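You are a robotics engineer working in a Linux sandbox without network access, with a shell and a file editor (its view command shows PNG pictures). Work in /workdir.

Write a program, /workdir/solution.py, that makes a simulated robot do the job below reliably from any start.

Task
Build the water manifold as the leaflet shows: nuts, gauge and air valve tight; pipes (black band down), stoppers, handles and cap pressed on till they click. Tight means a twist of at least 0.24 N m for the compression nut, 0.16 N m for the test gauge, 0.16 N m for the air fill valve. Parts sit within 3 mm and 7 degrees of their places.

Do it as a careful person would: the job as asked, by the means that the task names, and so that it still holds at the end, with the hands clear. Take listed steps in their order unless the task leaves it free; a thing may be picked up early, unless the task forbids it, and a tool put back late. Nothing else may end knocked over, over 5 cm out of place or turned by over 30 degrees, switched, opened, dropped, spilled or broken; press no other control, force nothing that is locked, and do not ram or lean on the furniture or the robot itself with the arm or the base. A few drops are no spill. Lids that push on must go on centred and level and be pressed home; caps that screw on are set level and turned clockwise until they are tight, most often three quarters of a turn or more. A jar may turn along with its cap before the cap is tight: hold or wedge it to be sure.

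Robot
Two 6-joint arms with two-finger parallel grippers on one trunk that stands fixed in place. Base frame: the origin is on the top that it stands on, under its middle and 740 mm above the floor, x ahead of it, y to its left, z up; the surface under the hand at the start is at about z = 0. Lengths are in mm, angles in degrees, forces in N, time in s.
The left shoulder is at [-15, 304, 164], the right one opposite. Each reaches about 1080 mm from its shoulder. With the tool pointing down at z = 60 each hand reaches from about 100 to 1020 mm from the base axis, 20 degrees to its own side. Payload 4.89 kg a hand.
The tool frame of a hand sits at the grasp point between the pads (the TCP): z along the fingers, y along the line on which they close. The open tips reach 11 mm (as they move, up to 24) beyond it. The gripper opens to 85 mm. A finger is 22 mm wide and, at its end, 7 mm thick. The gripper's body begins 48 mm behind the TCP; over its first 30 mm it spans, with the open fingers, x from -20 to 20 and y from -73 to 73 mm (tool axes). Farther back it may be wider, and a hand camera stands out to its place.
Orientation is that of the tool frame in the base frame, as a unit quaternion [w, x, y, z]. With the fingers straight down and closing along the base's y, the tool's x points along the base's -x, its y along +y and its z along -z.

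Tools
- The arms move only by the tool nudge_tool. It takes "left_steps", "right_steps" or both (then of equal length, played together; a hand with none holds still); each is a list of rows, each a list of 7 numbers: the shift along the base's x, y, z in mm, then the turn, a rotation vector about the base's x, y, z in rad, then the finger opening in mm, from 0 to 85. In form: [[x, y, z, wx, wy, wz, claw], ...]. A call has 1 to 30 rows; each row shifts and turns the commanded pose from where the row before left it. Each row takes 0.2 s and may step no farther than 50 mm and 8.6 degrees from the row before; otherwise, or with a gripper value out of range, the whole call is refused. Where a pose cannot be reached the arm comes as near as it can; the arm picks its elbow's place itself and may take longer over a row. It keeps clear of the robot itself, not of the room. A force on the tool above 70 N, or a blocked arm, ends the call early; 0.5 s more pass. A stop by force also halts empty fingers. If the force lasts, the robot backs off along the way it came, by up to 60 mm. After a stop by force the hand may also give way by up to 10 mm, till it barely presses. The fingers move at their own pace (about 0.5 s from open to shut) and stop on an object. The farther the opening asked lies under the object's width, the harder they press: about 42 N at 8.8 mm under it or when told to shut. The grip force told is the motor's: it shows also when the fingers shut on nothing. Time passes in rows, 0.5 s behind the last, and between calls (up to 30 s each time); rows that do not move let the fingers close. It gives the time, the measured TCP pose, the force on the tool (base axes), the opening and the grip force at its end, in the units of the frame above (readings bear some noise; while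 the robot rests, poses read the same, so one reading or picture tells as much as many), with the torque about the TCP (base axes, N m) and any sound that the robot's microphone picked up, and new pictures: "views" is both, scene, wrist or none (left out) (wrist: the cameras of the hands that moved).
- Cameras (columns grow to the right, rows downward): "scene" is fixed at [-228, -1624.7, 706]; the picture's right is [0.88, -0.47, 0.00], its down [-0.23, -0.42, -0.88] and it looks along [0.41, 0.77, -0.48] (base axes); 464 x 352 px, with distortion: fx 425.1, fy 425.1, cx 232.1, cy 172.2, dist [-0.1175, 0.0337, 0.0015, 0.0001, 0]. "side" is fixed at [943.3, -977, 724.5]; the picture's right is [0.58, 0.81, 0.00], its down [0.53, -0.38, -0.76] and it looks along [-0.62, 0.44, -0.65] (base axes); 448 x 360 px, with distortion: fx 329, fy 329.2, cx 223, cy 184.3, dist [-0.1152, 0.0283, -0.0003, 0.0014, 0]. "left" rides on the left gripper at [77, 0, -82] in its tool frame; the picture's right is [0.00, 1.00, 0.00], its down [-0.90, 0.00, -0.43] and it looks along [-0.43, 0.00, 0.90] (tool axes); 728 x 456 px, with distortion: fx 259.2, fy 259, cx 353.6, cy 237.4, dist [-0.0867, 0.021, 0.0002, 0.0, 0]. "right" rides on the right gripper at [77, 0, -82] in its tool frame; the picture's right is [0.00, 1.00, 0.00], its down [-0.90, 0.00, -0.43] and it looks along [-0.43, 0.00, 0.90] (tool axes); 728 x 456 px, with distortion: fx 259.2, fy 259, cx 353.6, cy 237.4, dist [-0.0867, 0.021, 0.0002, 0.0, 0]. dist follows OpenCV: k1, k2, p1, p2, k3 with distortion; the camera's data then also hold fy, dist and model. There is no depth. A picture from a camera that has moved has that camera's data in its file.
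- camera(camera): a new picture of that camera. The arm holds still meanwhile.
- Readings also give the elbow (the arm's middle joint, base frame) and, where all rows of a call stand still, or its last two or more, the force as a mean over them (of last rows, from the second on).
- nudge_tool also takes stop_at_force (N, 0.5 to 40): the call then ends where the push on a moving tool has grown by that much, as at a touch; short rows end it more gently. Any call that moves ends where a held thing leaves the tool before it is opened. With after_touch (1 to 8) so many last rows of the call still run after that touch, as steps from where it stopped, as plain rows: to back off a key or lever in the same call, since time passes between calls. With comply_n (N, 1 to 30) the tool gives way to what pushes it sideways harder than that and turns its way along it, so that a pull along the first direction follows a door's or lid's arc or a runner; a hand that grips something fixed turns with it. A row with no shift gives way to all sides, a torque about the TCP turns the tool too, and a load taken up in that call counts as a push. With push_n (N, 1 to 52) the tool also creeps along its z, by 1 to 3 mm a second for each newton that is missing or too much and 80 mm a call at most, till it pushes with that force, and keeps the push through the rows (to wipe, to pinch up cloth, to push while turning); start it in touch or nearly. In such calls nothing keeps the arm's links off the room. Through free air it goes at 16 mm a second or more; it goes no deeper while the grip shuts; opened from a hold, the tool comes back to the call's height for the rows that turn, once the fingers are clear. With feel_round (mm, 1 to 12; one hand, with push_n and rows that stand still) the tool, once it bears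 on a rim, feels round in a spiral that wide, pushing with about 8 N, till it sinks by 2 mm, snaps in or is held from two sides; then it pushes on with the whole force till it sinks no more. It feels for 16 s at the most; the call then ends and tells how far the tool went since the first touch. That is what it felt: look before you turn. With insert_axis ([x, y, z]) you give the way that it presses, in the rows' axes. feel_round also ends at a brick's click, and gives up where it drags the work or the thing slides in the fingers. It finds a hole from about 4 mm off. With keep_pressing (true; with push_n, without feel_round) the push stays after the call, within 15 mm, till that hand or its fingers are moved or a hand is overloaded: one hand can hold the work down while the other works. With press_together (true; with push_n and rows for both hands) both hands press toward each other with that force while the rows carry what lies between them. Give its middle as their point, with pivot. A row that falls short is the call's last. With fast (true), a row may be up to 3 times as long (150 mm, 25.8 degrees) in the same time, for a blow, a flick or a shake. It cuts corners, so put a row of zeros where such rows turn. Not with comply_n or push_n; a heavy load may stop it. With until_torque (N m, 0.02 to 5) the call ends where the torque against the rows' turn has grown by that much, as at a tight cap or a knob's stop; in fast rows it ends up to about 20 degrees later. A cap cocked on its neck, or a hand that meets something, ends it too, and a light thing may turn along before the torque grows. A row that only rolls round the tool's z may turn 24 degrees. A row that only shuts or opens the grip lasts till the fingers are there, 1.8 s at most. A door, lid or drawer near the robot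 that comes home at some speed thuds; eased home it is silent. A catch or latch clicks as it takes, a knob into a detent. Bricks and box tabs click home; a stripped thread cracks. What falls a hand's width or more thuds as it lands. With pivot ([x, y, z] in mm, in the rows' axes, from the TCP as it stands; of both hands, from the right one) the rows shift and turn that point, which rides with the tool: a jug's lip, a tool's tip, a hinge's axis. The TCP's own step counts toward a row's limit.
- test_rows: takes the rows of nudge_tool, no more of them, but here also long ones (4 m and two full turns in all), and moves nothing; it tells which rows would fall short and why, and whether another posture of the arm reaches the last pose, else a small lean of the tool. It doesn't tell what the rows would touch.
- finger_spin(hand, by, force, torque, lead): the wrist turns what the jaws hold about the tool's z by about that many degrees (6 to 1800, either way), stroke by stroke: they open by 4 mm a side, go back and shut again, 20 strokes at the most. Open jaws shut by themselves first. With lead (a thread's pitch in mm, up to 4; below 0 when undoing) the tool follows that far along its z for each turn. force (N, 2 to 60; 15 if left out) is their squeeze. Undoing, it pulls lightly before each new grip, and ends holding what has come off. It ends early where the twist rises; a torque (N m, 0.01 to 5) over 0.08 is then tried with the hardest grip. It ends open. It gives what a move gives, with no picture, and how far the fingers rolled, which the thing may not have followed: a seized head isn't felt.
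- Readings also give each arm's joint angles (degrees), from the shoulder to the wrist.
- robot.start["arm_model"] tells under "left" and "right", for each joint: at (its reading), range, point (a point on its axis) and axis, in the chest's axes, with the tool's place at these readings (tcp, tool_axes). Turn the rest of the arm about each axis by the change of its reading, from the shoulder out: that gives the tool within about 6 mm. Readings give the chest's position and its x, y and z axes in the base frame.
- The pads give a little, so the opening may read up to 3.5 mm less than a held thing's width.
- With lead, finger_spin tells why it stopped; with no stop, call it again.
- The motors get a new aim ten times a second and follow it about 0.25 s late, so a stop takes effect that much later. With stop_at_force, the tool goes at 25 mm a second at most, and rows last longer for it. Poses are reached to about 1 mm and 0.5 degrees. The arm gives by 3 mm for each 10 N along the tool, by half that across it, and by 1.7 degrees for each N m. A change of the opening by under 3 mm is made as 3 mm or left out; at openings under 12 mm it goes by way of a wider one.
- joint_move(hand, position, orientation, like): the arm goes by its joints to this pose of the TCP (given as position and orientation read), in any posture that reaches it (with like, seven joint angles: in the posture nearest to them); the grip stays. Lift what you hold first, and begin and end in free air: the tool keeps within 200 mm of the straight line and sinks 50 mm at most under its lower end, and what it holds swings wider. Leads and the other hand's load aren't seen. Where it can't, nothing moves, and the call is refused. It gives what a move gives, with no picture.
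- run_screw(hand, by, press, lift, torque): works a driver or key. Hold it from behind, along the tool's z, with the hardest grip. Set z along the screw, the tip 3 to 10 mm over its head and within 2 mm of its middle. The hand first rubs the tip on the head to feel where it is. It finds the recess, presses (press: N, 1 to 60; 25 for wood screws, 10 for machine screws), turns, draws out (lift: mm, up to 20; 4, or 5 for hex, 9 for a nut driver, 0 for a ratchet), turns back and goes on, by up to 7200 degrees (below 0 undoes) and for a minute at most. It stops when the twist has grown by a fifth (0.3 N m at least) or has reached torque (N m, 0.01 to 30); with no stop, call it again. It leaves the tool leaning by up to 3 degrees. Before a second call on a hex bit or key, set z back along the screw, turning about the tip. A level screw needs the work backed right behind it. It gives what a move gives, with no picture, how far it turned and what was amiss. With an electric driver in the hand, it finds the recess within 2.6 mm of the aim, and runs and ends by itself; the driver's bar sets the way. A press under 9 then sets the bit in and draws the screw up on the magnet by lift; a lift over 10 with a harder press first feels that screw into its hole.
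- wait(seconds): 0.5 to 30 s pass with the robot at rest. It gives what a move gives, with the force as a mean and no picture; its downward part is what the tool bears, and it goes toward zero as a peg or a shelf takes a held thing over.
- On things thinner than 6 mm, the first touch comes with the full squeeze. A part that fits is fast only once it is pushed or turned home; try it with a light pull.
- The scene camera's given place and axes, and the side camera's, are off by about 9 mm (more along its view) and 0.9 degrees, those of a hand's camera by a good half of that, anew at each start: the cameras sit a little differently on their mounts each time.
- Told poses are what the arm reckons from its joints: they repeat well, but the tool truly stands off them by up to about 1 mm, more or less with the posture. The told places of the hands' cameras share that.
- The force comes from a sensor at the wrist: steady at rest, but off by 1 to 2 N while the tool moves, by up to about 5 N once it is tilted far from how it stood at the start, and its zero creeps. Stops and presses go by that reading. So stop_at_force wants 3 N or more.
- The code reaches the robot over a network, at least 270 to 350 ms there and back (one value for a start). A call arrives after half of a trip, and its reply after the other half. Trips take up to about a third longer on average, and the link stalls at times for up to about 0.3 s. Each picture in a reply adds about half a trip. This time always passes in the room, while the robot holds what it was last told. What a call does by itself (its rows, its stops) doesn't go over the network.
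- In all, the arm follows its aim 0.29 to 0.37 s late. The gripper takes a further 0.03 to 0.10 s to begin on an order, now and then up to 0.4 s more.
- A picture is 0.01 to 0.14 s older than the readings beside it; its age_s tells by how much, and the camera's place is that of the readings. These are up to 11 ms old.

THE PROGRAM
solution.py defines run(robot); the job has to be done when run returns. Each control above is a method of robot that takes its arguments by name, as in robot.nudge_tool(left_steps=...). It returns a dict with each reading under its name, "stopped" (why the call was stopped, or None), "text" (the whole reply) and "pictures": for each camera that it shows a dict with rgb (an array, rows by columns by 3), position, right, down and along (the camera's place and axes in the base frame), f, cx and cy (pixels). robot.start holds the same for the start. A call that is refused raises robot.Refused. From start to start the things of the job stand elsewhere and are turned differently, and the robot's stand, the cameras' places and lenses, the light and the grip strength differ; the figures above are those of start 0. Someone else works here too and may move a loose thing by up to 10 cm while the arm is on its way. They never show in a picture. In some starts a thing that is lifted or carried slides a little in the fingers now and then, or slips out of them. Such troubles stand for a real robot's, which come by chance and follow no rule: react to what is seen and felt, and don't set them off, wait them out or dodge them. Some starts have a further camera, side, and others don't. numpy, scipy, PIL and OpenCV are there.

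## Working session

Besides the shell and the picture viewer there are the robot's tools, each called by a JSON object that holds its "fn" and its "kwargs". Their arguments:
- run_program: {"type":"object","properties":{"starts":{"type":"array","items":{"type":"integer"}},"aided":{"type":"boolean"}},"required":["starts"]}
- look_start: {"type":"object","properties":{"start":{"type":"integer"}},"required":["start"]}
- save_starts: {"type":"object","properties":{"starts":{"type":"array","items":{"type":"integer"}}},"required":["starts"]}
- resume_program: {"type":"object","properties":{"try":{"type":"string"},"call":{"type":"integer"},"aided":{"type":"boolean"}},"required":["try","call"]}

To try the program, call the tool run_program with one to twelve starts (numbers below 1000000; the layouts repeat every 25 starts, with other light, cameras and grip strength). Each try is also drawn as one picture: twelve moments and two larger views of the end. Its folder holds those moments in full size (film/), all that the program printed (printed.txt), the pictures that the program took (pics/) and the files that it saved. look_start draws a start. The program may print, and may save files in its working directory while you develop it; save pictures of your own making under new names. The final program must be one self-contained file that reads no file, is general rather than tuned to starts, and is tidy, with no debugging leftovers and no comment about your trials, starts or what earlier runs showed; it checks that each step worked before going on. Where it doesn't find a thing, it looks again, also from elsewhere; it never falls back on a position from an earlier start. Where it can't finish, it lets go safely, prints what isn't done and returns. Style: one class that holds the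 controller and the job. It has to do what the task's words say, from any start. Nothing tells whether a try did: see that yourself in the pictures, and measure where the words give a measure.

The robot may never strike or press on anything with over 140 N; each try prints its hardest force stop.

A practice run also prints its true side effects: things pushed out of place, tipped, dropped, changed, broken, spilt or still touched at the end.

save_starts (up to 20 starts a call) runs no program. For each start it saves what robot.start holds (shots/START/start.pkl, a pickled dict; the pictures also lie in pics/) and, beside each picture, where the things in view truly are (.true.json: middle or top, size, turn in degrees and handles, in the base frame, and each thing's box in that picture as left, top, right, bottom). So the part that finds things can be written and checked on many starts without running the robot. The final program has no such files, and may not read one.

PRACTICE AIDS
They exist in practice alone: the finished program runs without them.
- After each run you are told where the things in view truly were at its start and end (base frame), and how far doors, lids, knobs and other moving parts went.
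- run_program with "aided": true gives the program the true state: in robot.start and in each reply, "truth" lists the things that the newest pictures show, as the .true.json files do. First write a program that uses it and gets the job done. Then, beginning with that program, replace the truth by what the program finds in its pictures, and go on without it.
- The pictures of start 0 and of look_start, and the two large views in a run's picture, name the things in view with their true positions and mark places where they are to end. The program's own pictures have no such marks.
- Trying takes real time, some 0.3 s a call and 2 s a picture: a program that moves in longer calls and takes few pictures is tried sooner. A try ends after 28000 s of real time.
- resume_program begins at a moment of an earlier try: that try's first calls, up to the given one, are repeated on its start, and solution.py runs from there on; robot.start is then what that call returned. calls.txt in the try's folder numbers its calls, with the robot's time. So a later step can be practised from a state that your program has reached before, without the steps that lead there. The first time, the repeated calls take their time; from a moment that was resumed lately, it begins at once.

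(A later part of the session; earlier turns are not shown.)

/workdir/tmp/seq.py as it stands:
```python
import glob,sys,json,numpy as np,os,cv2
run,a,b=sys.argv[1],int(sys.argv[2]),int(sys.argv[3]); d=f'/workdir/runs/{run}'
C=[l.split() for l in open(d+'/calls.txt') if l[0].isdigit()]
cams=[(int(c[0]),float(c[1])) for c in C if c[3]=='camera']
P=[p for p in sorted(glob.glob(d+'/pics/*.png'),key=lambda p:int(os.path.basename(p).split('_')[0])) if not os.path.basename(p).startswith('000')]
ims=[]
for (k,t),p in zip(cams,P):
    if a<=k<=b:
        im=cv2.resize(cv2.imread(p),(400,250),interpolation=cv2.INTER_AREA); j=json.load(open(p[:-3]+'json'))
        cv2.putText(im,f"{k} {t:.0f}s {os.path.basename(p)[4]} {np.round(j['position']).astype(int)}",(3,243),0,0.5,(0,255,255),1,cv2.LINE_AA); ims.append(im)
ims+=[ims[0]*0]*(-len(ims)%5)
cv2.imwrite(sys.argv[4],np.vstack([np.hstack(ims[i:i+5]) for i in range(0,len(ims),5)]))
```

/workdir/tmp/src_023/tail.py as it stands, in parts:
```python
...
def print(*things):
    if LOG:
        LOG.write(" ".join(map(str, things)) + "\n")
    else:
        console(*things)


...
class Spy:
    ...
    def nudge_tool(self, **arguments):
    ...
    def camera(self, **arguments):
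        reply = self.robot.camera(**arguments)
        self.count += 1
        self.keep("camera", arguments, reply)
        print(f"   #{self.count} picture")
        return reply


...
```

View /workdir/tmp/ends_023.png

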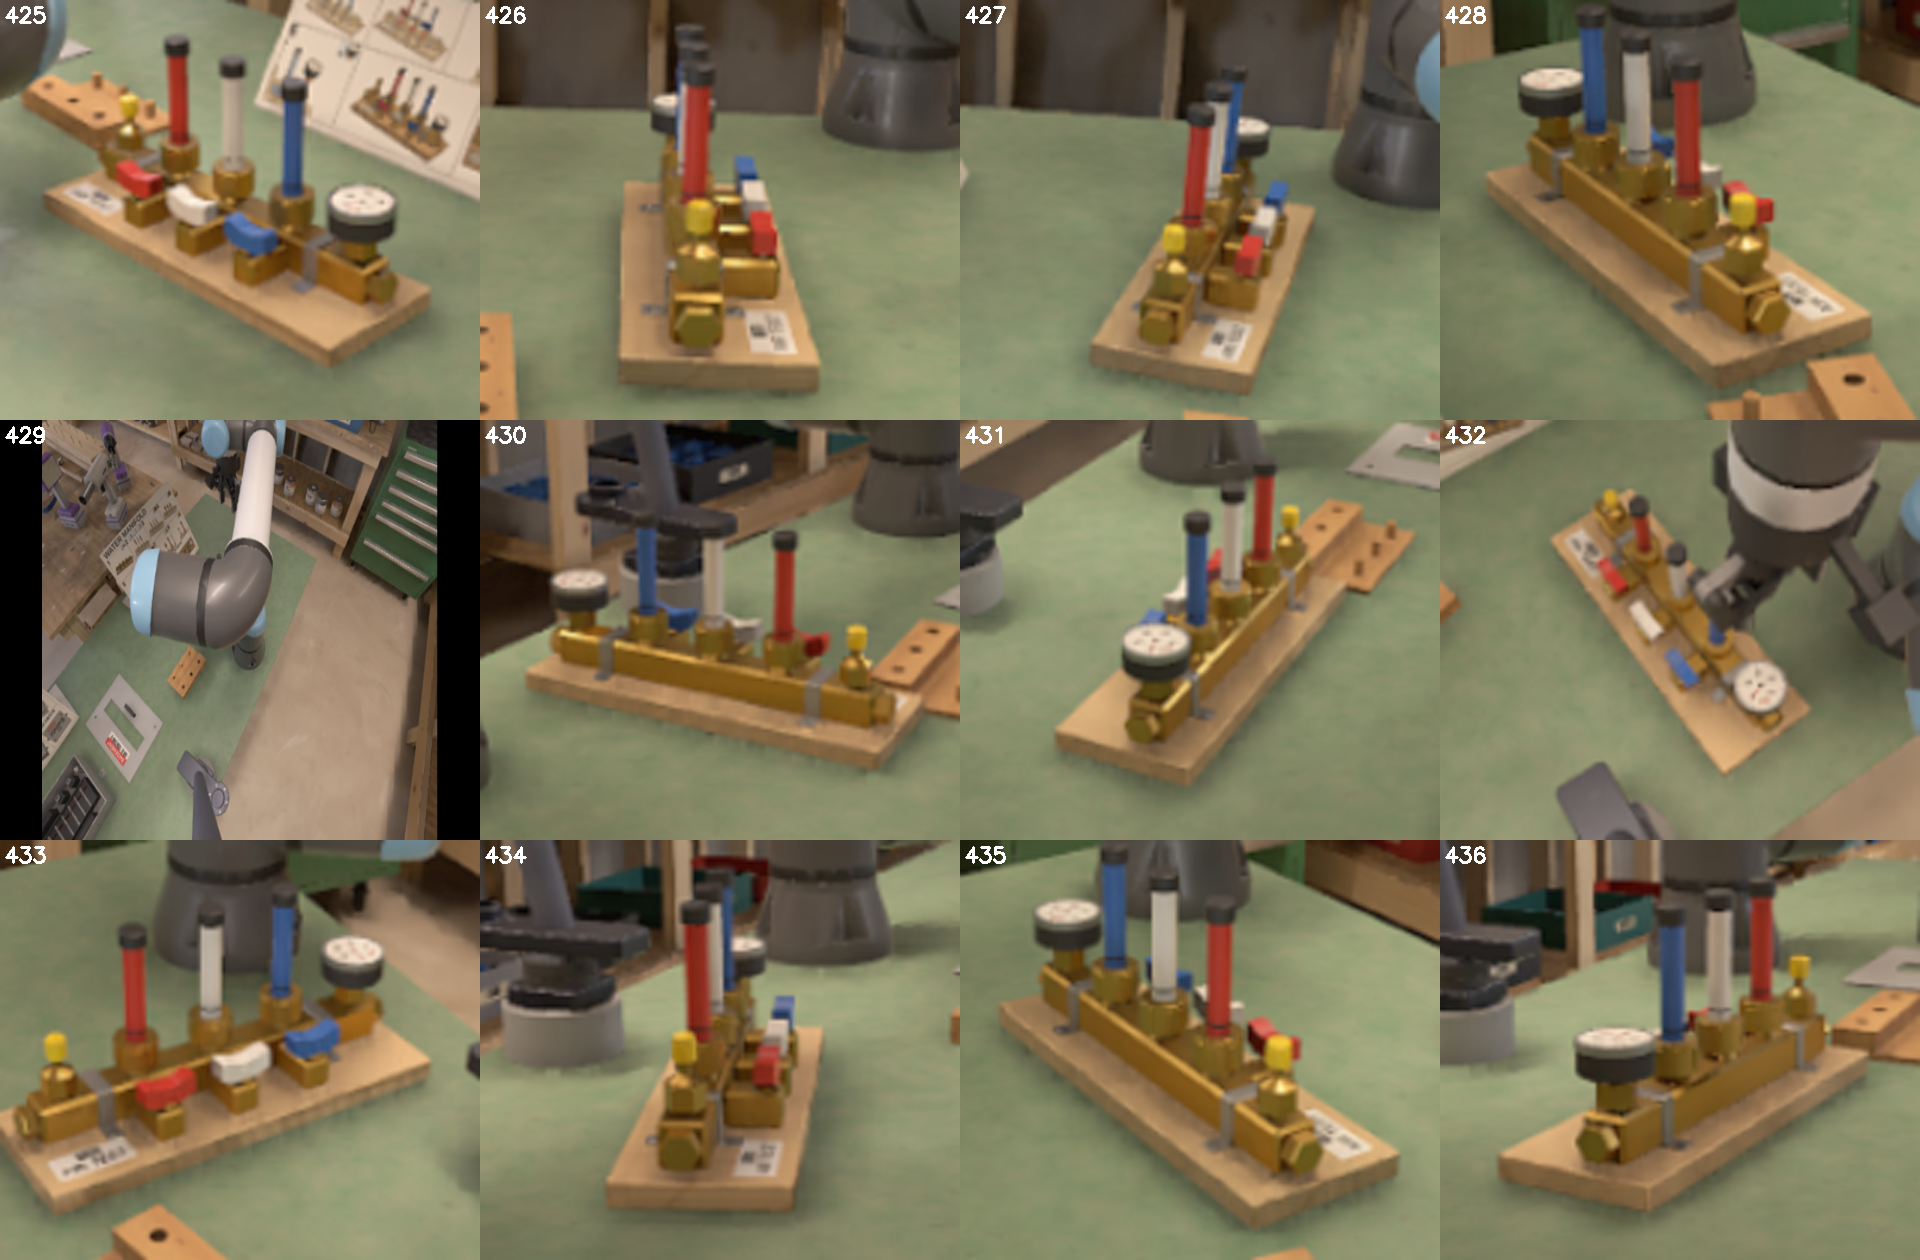

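```bash
cd /workdir; ls runs/023_start429 runs/023_start429/film; tail -12 runs/023_start429/calls.txt | cut -c1-200; cat runs/023_start429/printed.txt; n=$(grep -c '^[0-9]' runs/023_start429/calls.txt); echo $n; python tmp/seq.py 023_start429 $((n-90)) $((n+5)) tmp/s429.png
```

```text
runs/023_start429:
calls.txt
film
film.png
pics
printed.txt
solution.py

runs/023_start429/film:
00_0s.png
01_55s.png
02_110s.png
03_173s.png
04_274s.png
05_428s.png
06_592s.png
07_779s.png
08_965s.png
09_1204s.png
10_1489s.png
11_1783s.png
620 1749.4 s nudge_tool
621 1754.6 s nudge_tool
622 1759.9 s nudge_tool
623 1765.2 s nudge_tool
624 1767.5 s nudge_tool
625 1768.9 s nudge_tool
626 1770.7 s nudge_tool
627 1772.7 s nudge_tool
628 1776.2 s nudge_tool
629 1777.6 s nudge_tool
630 1780.6 s nudge_tool
631 1782.5 s nudge_tool
Done: white pipe.
Done: red pipe.
Done: blue pipe.
Done: white ring.
Done: red ring.
Done: blue ring.
Done: white nut.
Done: red nut.
Done: blue nut.
Done: white stopper.
Done: red stopper.
Done: blue stopper.
Done: white handle.
Done: red handle.
Done: blue handle.
Done: valve.
Done: cap.
Done: gauge.
631
```

View /workdir/runs/023_start429/film.png

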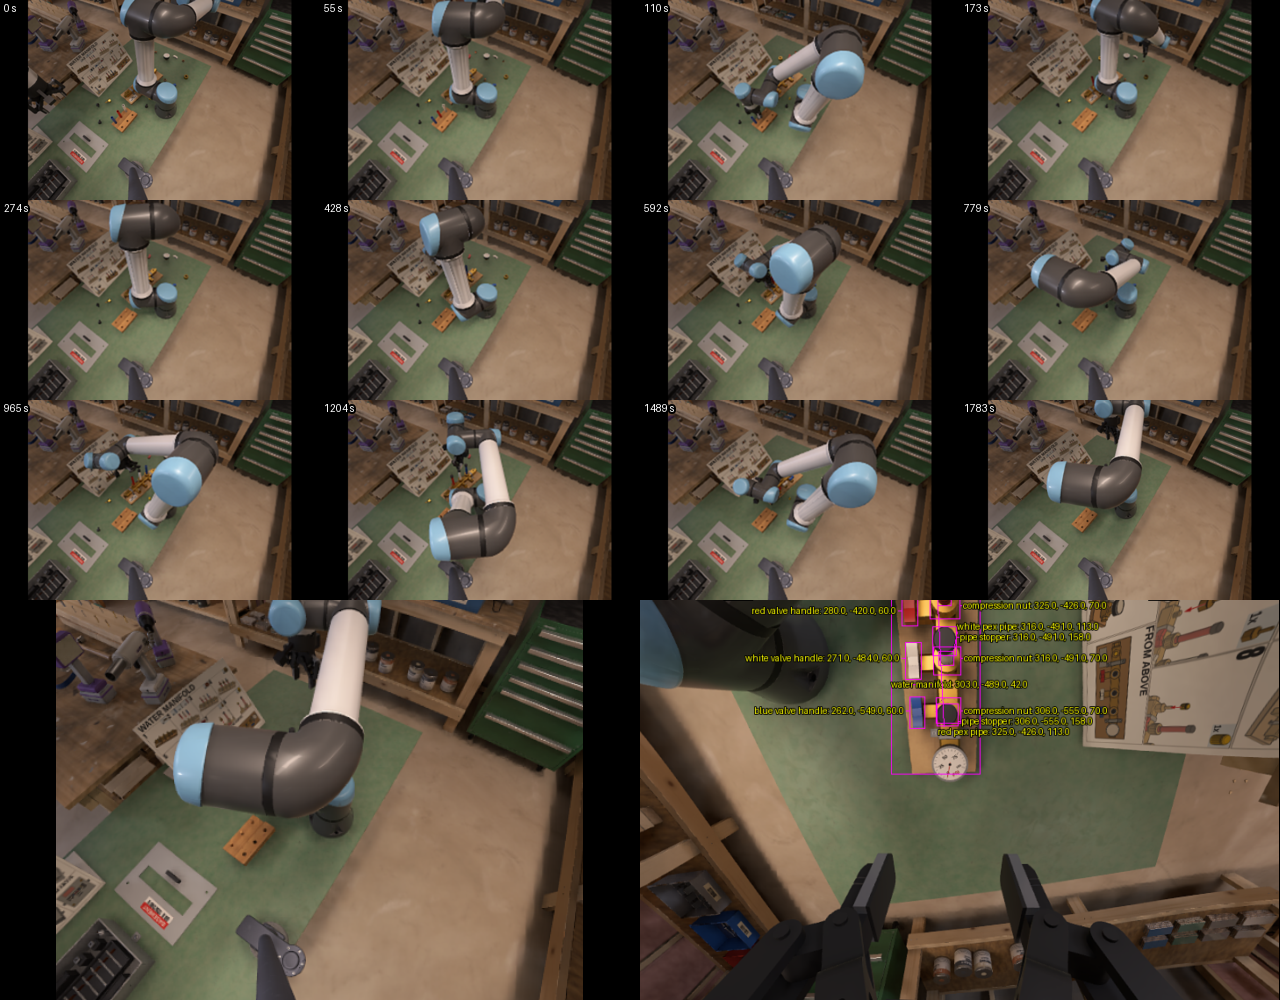

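View /workdir/tmp/s429.png

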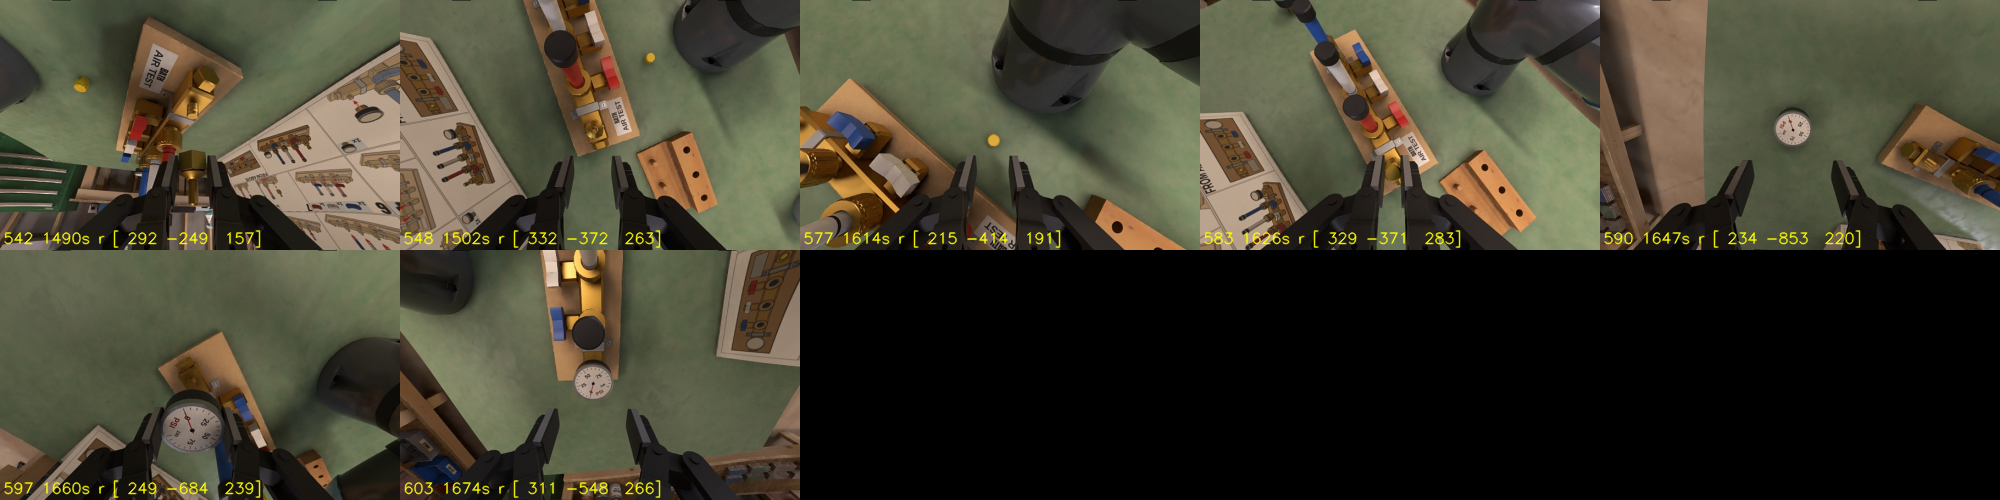

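```bash
cd /workdir; cp solution.py tmp/final_keep.py; cat > solution.py <<'E'
import numpy as np
def run(robot):
    s = robot.start
    print(s["right_position"], s["right_orientation"])
    p = np.array(s["right_position"], float)
    d = np.array([335., -400., p[2]]) - p
    n = int(np.ceil(np.linalg.norm(d) / 20))
    robot.nudge_tool(right_steps=[list(d / n) + [0, 0, 0, 85]] * n)
    robot.camera(camera="right")
    robot.nudge_tool(right_steps=[[5, 15, 0, 0, 0, 0, 85]] * 5)
    robot.camera(camera="right")
E
python tmp/seq.py 023_start425 455 500 tmp/b425.png; python tmp/seq.py 023_start426 270 295 tmp/b426a.png; python tmp/seq.py 023_start426 540 572 tmp/b426b.png; python tmp/seq.py 023_start428 440 465 tmp/b428.png; python tmp/seq.py 023_start436 222 262 tmp/b436.png
python - <<'E'
import cv2,numpy as np
def cat(ns,o): cv2.imwrite(o,np.vstack([np.vstack([cv2.imread(f'/workdir/tmp/{n}.png'),np.full((12,2000,3),255,np.uint8)]) for n in ns]))
cat(['b425','b426a'],'/workdir/tmp/c1.png'); cat(['b426b','b428'],'/workdir/tmp/c2.png')
E
```

```text
(no output)
```

{"fn": "resume_program", "kwargs": {"try": "023_start429", "call": 631}}

```text
start 429: the program ran to its end; ended at 1789 s after 4 calls; force stops 0; side effects: none; picture: runs/024_start429/film.png
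truly, at the start (base frame, mm): water manifold middle [304.0, -491.0, 42.0], turned -98.0 degrees; compression ring middle [427.0, -854.0, 5.0], turned 46.0 degrees; compression ring middle [192.0, -627.0, 5.0], turned 107.0 degrees; compression ring middle [168.0, -892.0, 5.0], turned 30.0 degrees; red pex pipe middle [273.0, -206.0, 53.0], turned -92.0 degrees; compression nut middle [148.0, -527.0, 11.0], turned -128.0 degrees; pipe stopper middle [467.0, -181.0, 11.0], turned 159.0 degrees; red valve handle middle [441.0, -774.0, 7.0], turned 108.0 degrees; white pex pipe middle [271.0, -256.0, 53.0], turned -92.0 degrees; compression nut middle [66.0, -739.0, 11.0], turned 135.0 degrees; pipe stopper middle [179.0, -366.0, 11.0], turned -64.0 degrees; white valve handle middle [246.0, -894.0, 7.0], turned 172.0 degrees; blue pex pipe middle [275.0, -156.0, 53.0], turned -92.0 degrees; compression nut middle [489.0, -707.0, 11.0], turned 101.0 degrees; pipe stopper middle [370.0, -102.0, 11.0], turned -39.0 degrees; blue valve handle middle [112.0, -616.0, 7.0], turned -129.0 degrees
truly, at the end (base frame, mm): water manifold middle [303.0, -489.0, 42.0], turned -98.0 degrees; compression ring middle [325.0, -426.0, 72.0], turned 25.0 degrees; compression ring middle [307.0, -556.0, 72.0], turned 155.0 degrees; compression ring middle [316.0, -491.0, 72.0], turned 37.0 degrees; red pex pipe middle [325.0, -426.0, 113.0], turned -101.0 degrees; compression nut middle [306.0, -555.0, 70.0], turned -6.0 degrees; pipe stopper middle [316.0, -491.0, 158.0], turned 77.0 degrees; red valve handle middle [280.0, -420.0, 60.0], turned -98.0 degrees; white pex pipe middle [316.0, -491.0, 113.0], turned -100.0 degrees; compression nut middle [325.0, -426.0, 70.0],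 turned 71.0 degrees; pipe stopper middle [306.0, -555.0, 158.0], turned -119.0 degrees; white valve handle middle [271.0, -484.0, 60.0], turned -98.0 degrees; blue pex pipe middle [306.0, -555.0, 113.0], turned -115.0 degrees; compression nut middle [316.0, -491.0, 70.0], turned -67.0 degrees; pipe stopper middle [325.0, -426.0, 158.0], turned -12.0 degrees; blue valve handle middle [262.0, -549.0, 60.0], turned -98.0 degrees
[296.6, -624.8, 335.1] [0.001, 0.766, 0.643, 0.0]
```

```bash
cd /workdir; cp tmp/final_keep.py solution.py; cmp solution.py runs/023_start429/solution.py && echo restored; ls -t runs | head -2
```

```text
restored
024_start429
023_start429
```

```bash
cd /workdir; ls runs/024_start429/pics | tail; python - <<'E'
import cv2,glob,numpy as np
P=[p for p in sorted(glob.glob('/workdir/runs/024_start429/pics/*right.png'))][-2:]
cv2.imwrite('/workdir/tmp/e429.png',np.hstack([cv2.resize(cv2.imread(p)[:330,180:560],None,fx=2.5,fy=2.5,interpolation=cv2.INTER_CUBIC) for p in P]))
E
```

```text
700_right.json
700_right.png
702_right.json
702_right.png
```

View /workdir/tmp/e429.png

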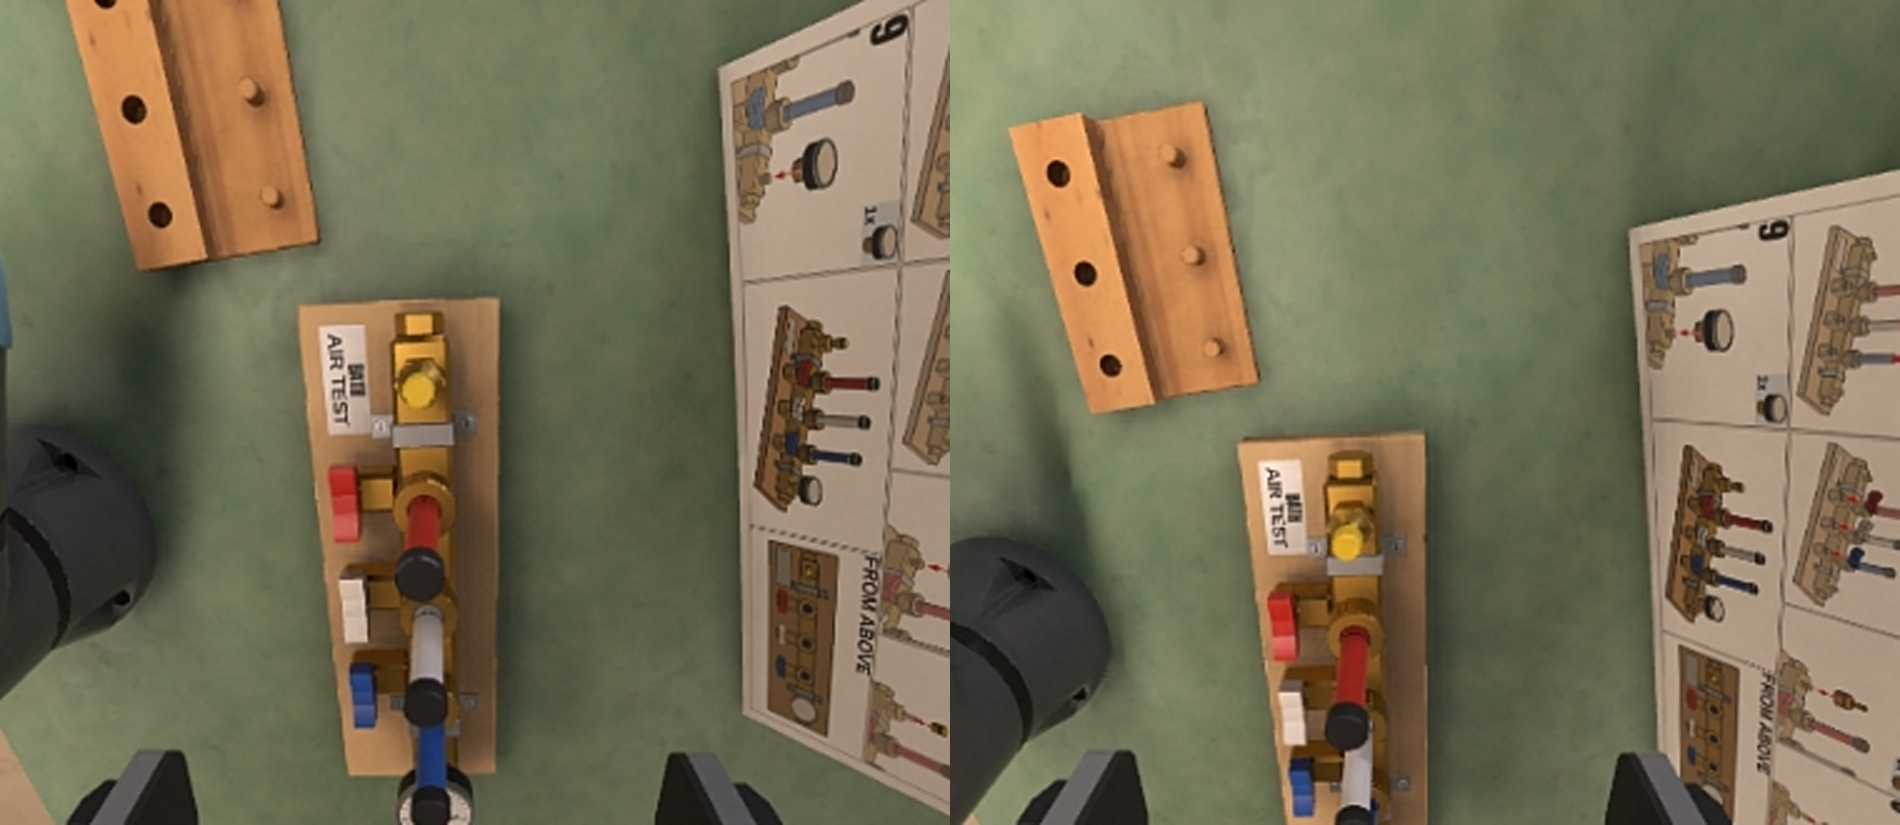

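View /workdir/tmp/c1.png

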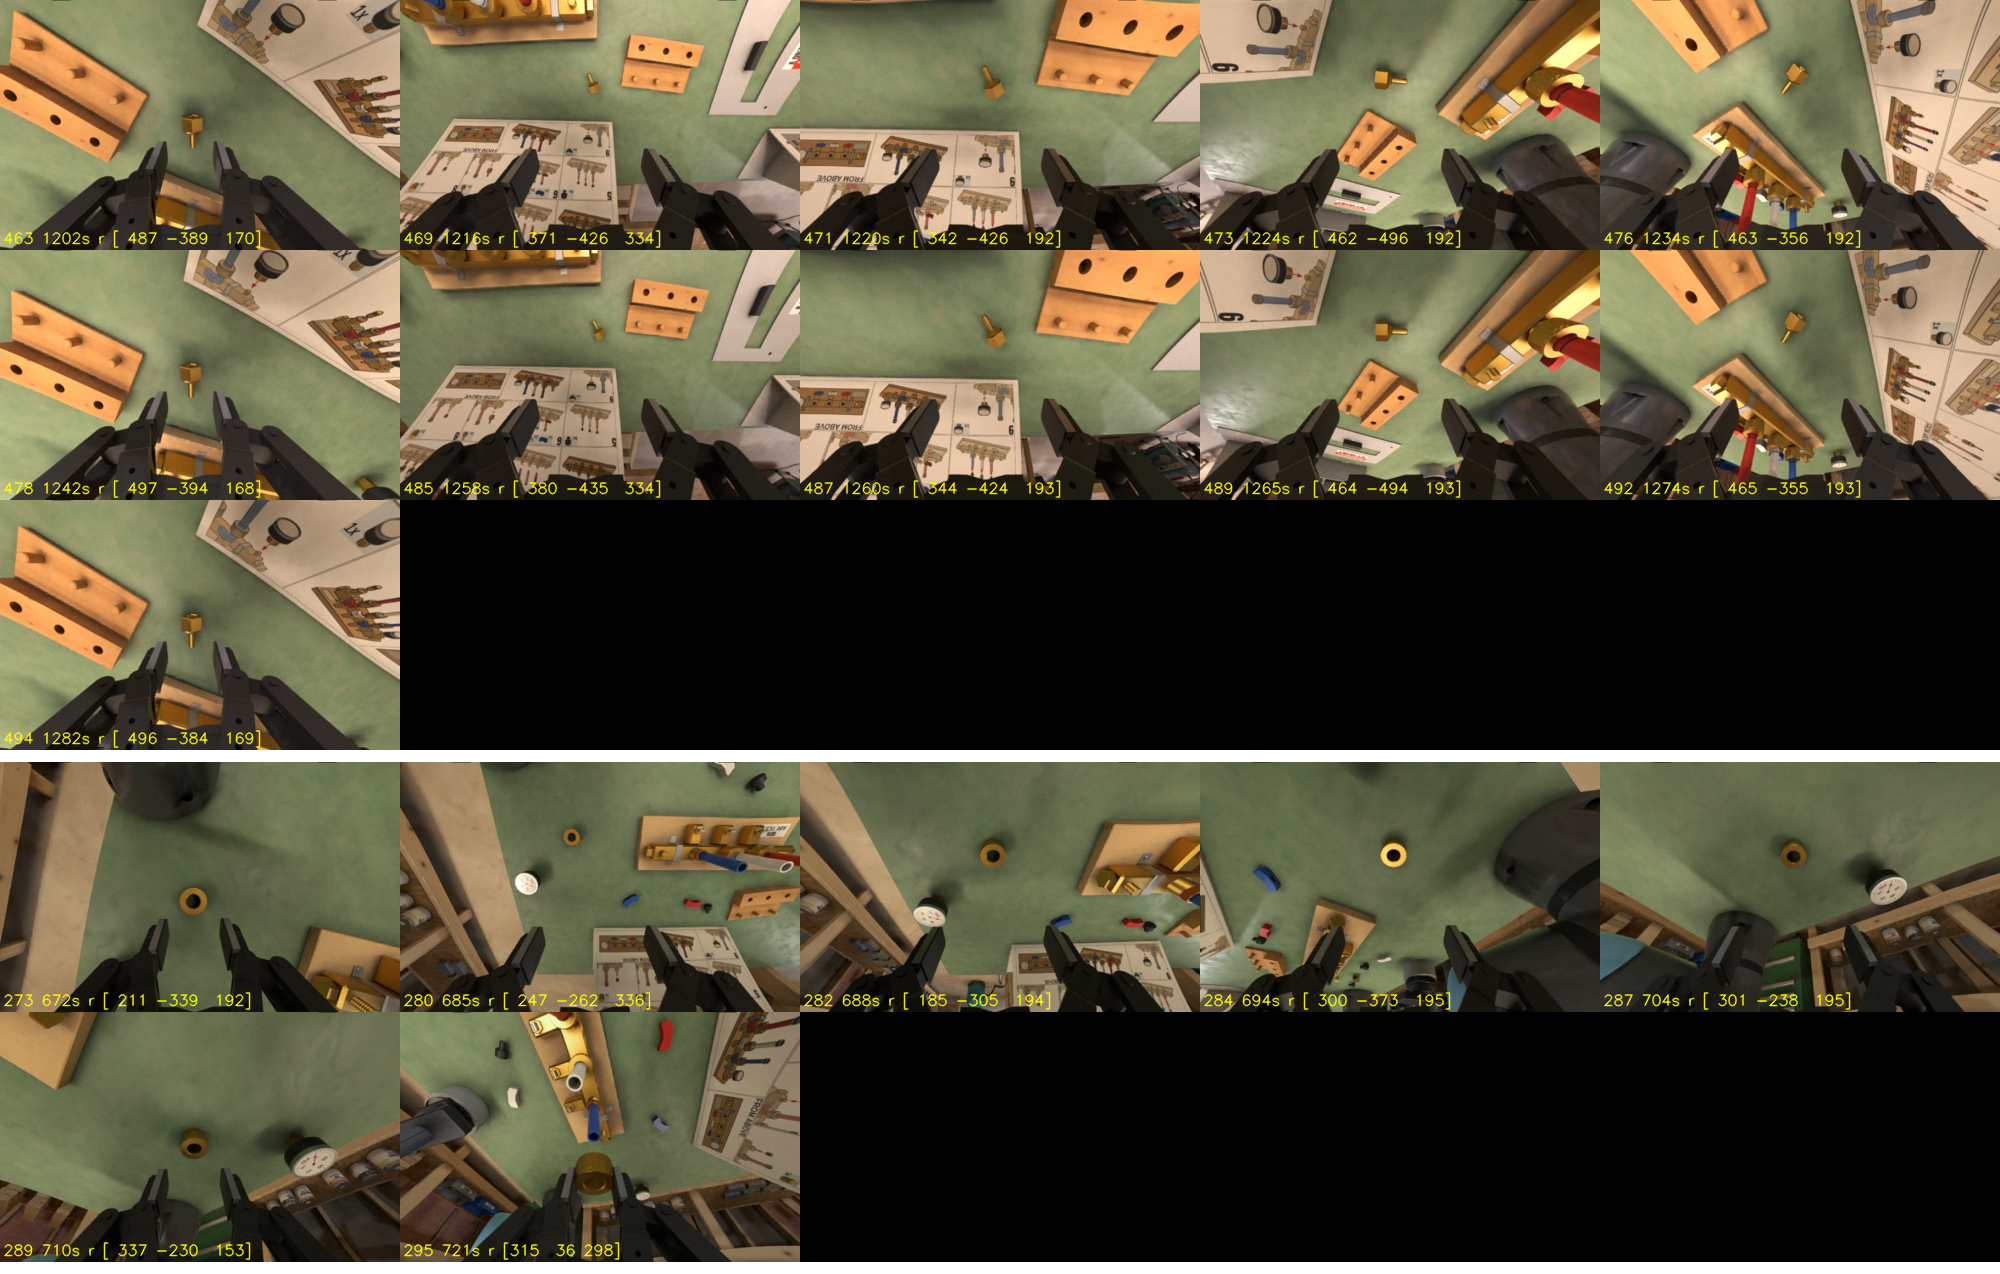

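View /workdir/tmp/c2.png

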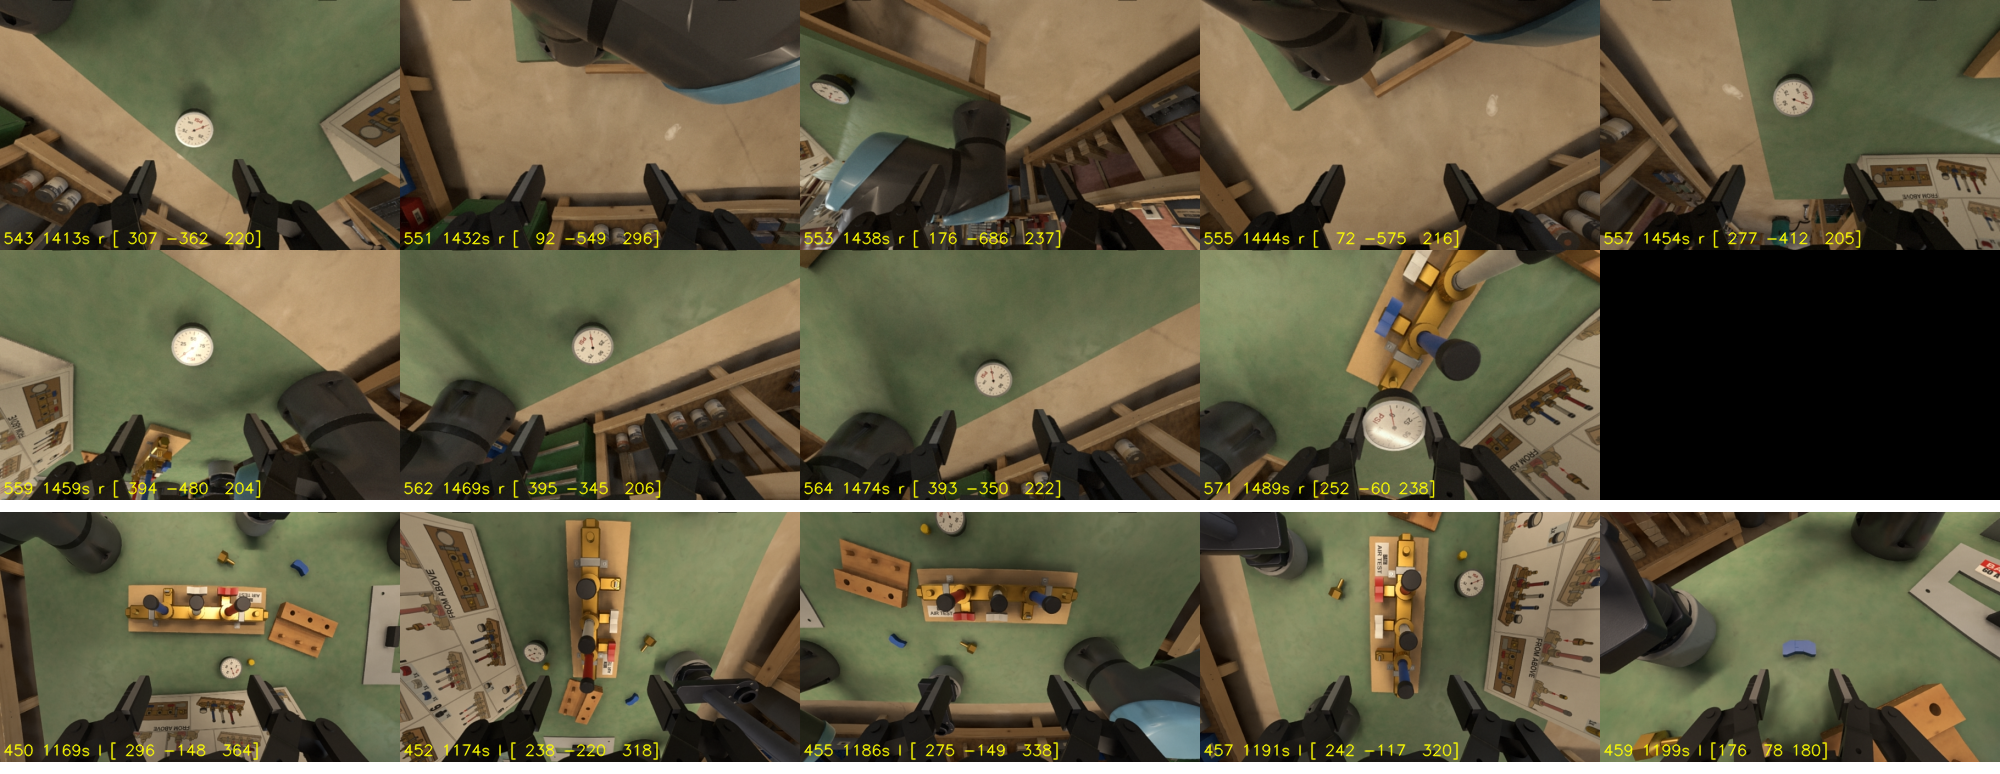

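View /workdir/tmp/b436.png

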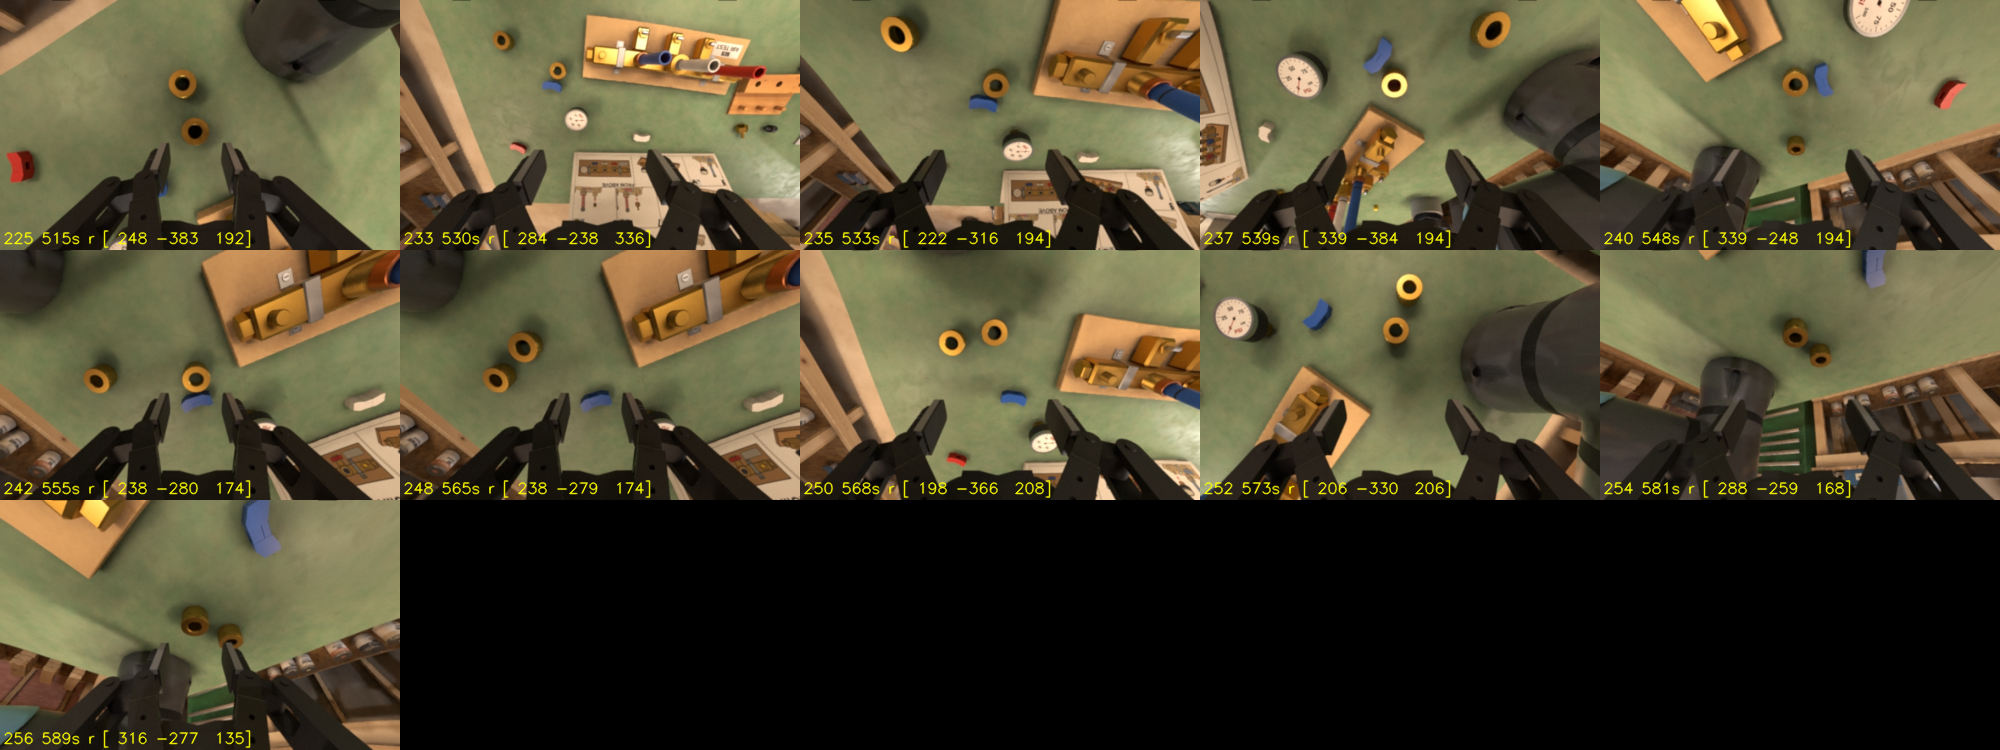

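```bash
cd /workdir; python tmp/seq.py 023_start429 105 133 tmp/d1.png; python tmp/seq.py 023_start429 322 352 tmp/d2.png; python tmp/seq.py 023_start430 418 446 tmp/d3.png; python tmp/seq.py 023_start430 525 592 tmp/d4.png; python tmp/seq.py 023_start432 332 358 tmp/d5.png; python tmp/seq.py 023_start433 262 291 tmp/d6.png; python tmp/seq.py 023_start435 308 334 tmp/d7.png
python - <<'E'
import cv2,numpy as np
def cat(ns,o): cv2.imwrite(o,np.vstack([np.vstack([cv2.imread(f'/workdir/tmp/{n}.png'),np.full((12,2000,3),255,np.uint8)]) for n in ns]))
cat(['d1','d2','d3'],'/workdir/tmp/c3.png'); cat(['d4'],'/workdir/tmp/c4.png'); cat(['d5','d6','d7'],'/workdir/tmp/c5.png')
E
cmp solution.py mb.py && python -c "import ast;ast.parse(open('solution.py').read());print('ok')"; grep -nE "open\(|imread|np\.load|pickle|truth|imwrite" solution.py | head; wc -l solution.py
```

```text
ok
2261 solution.py
```

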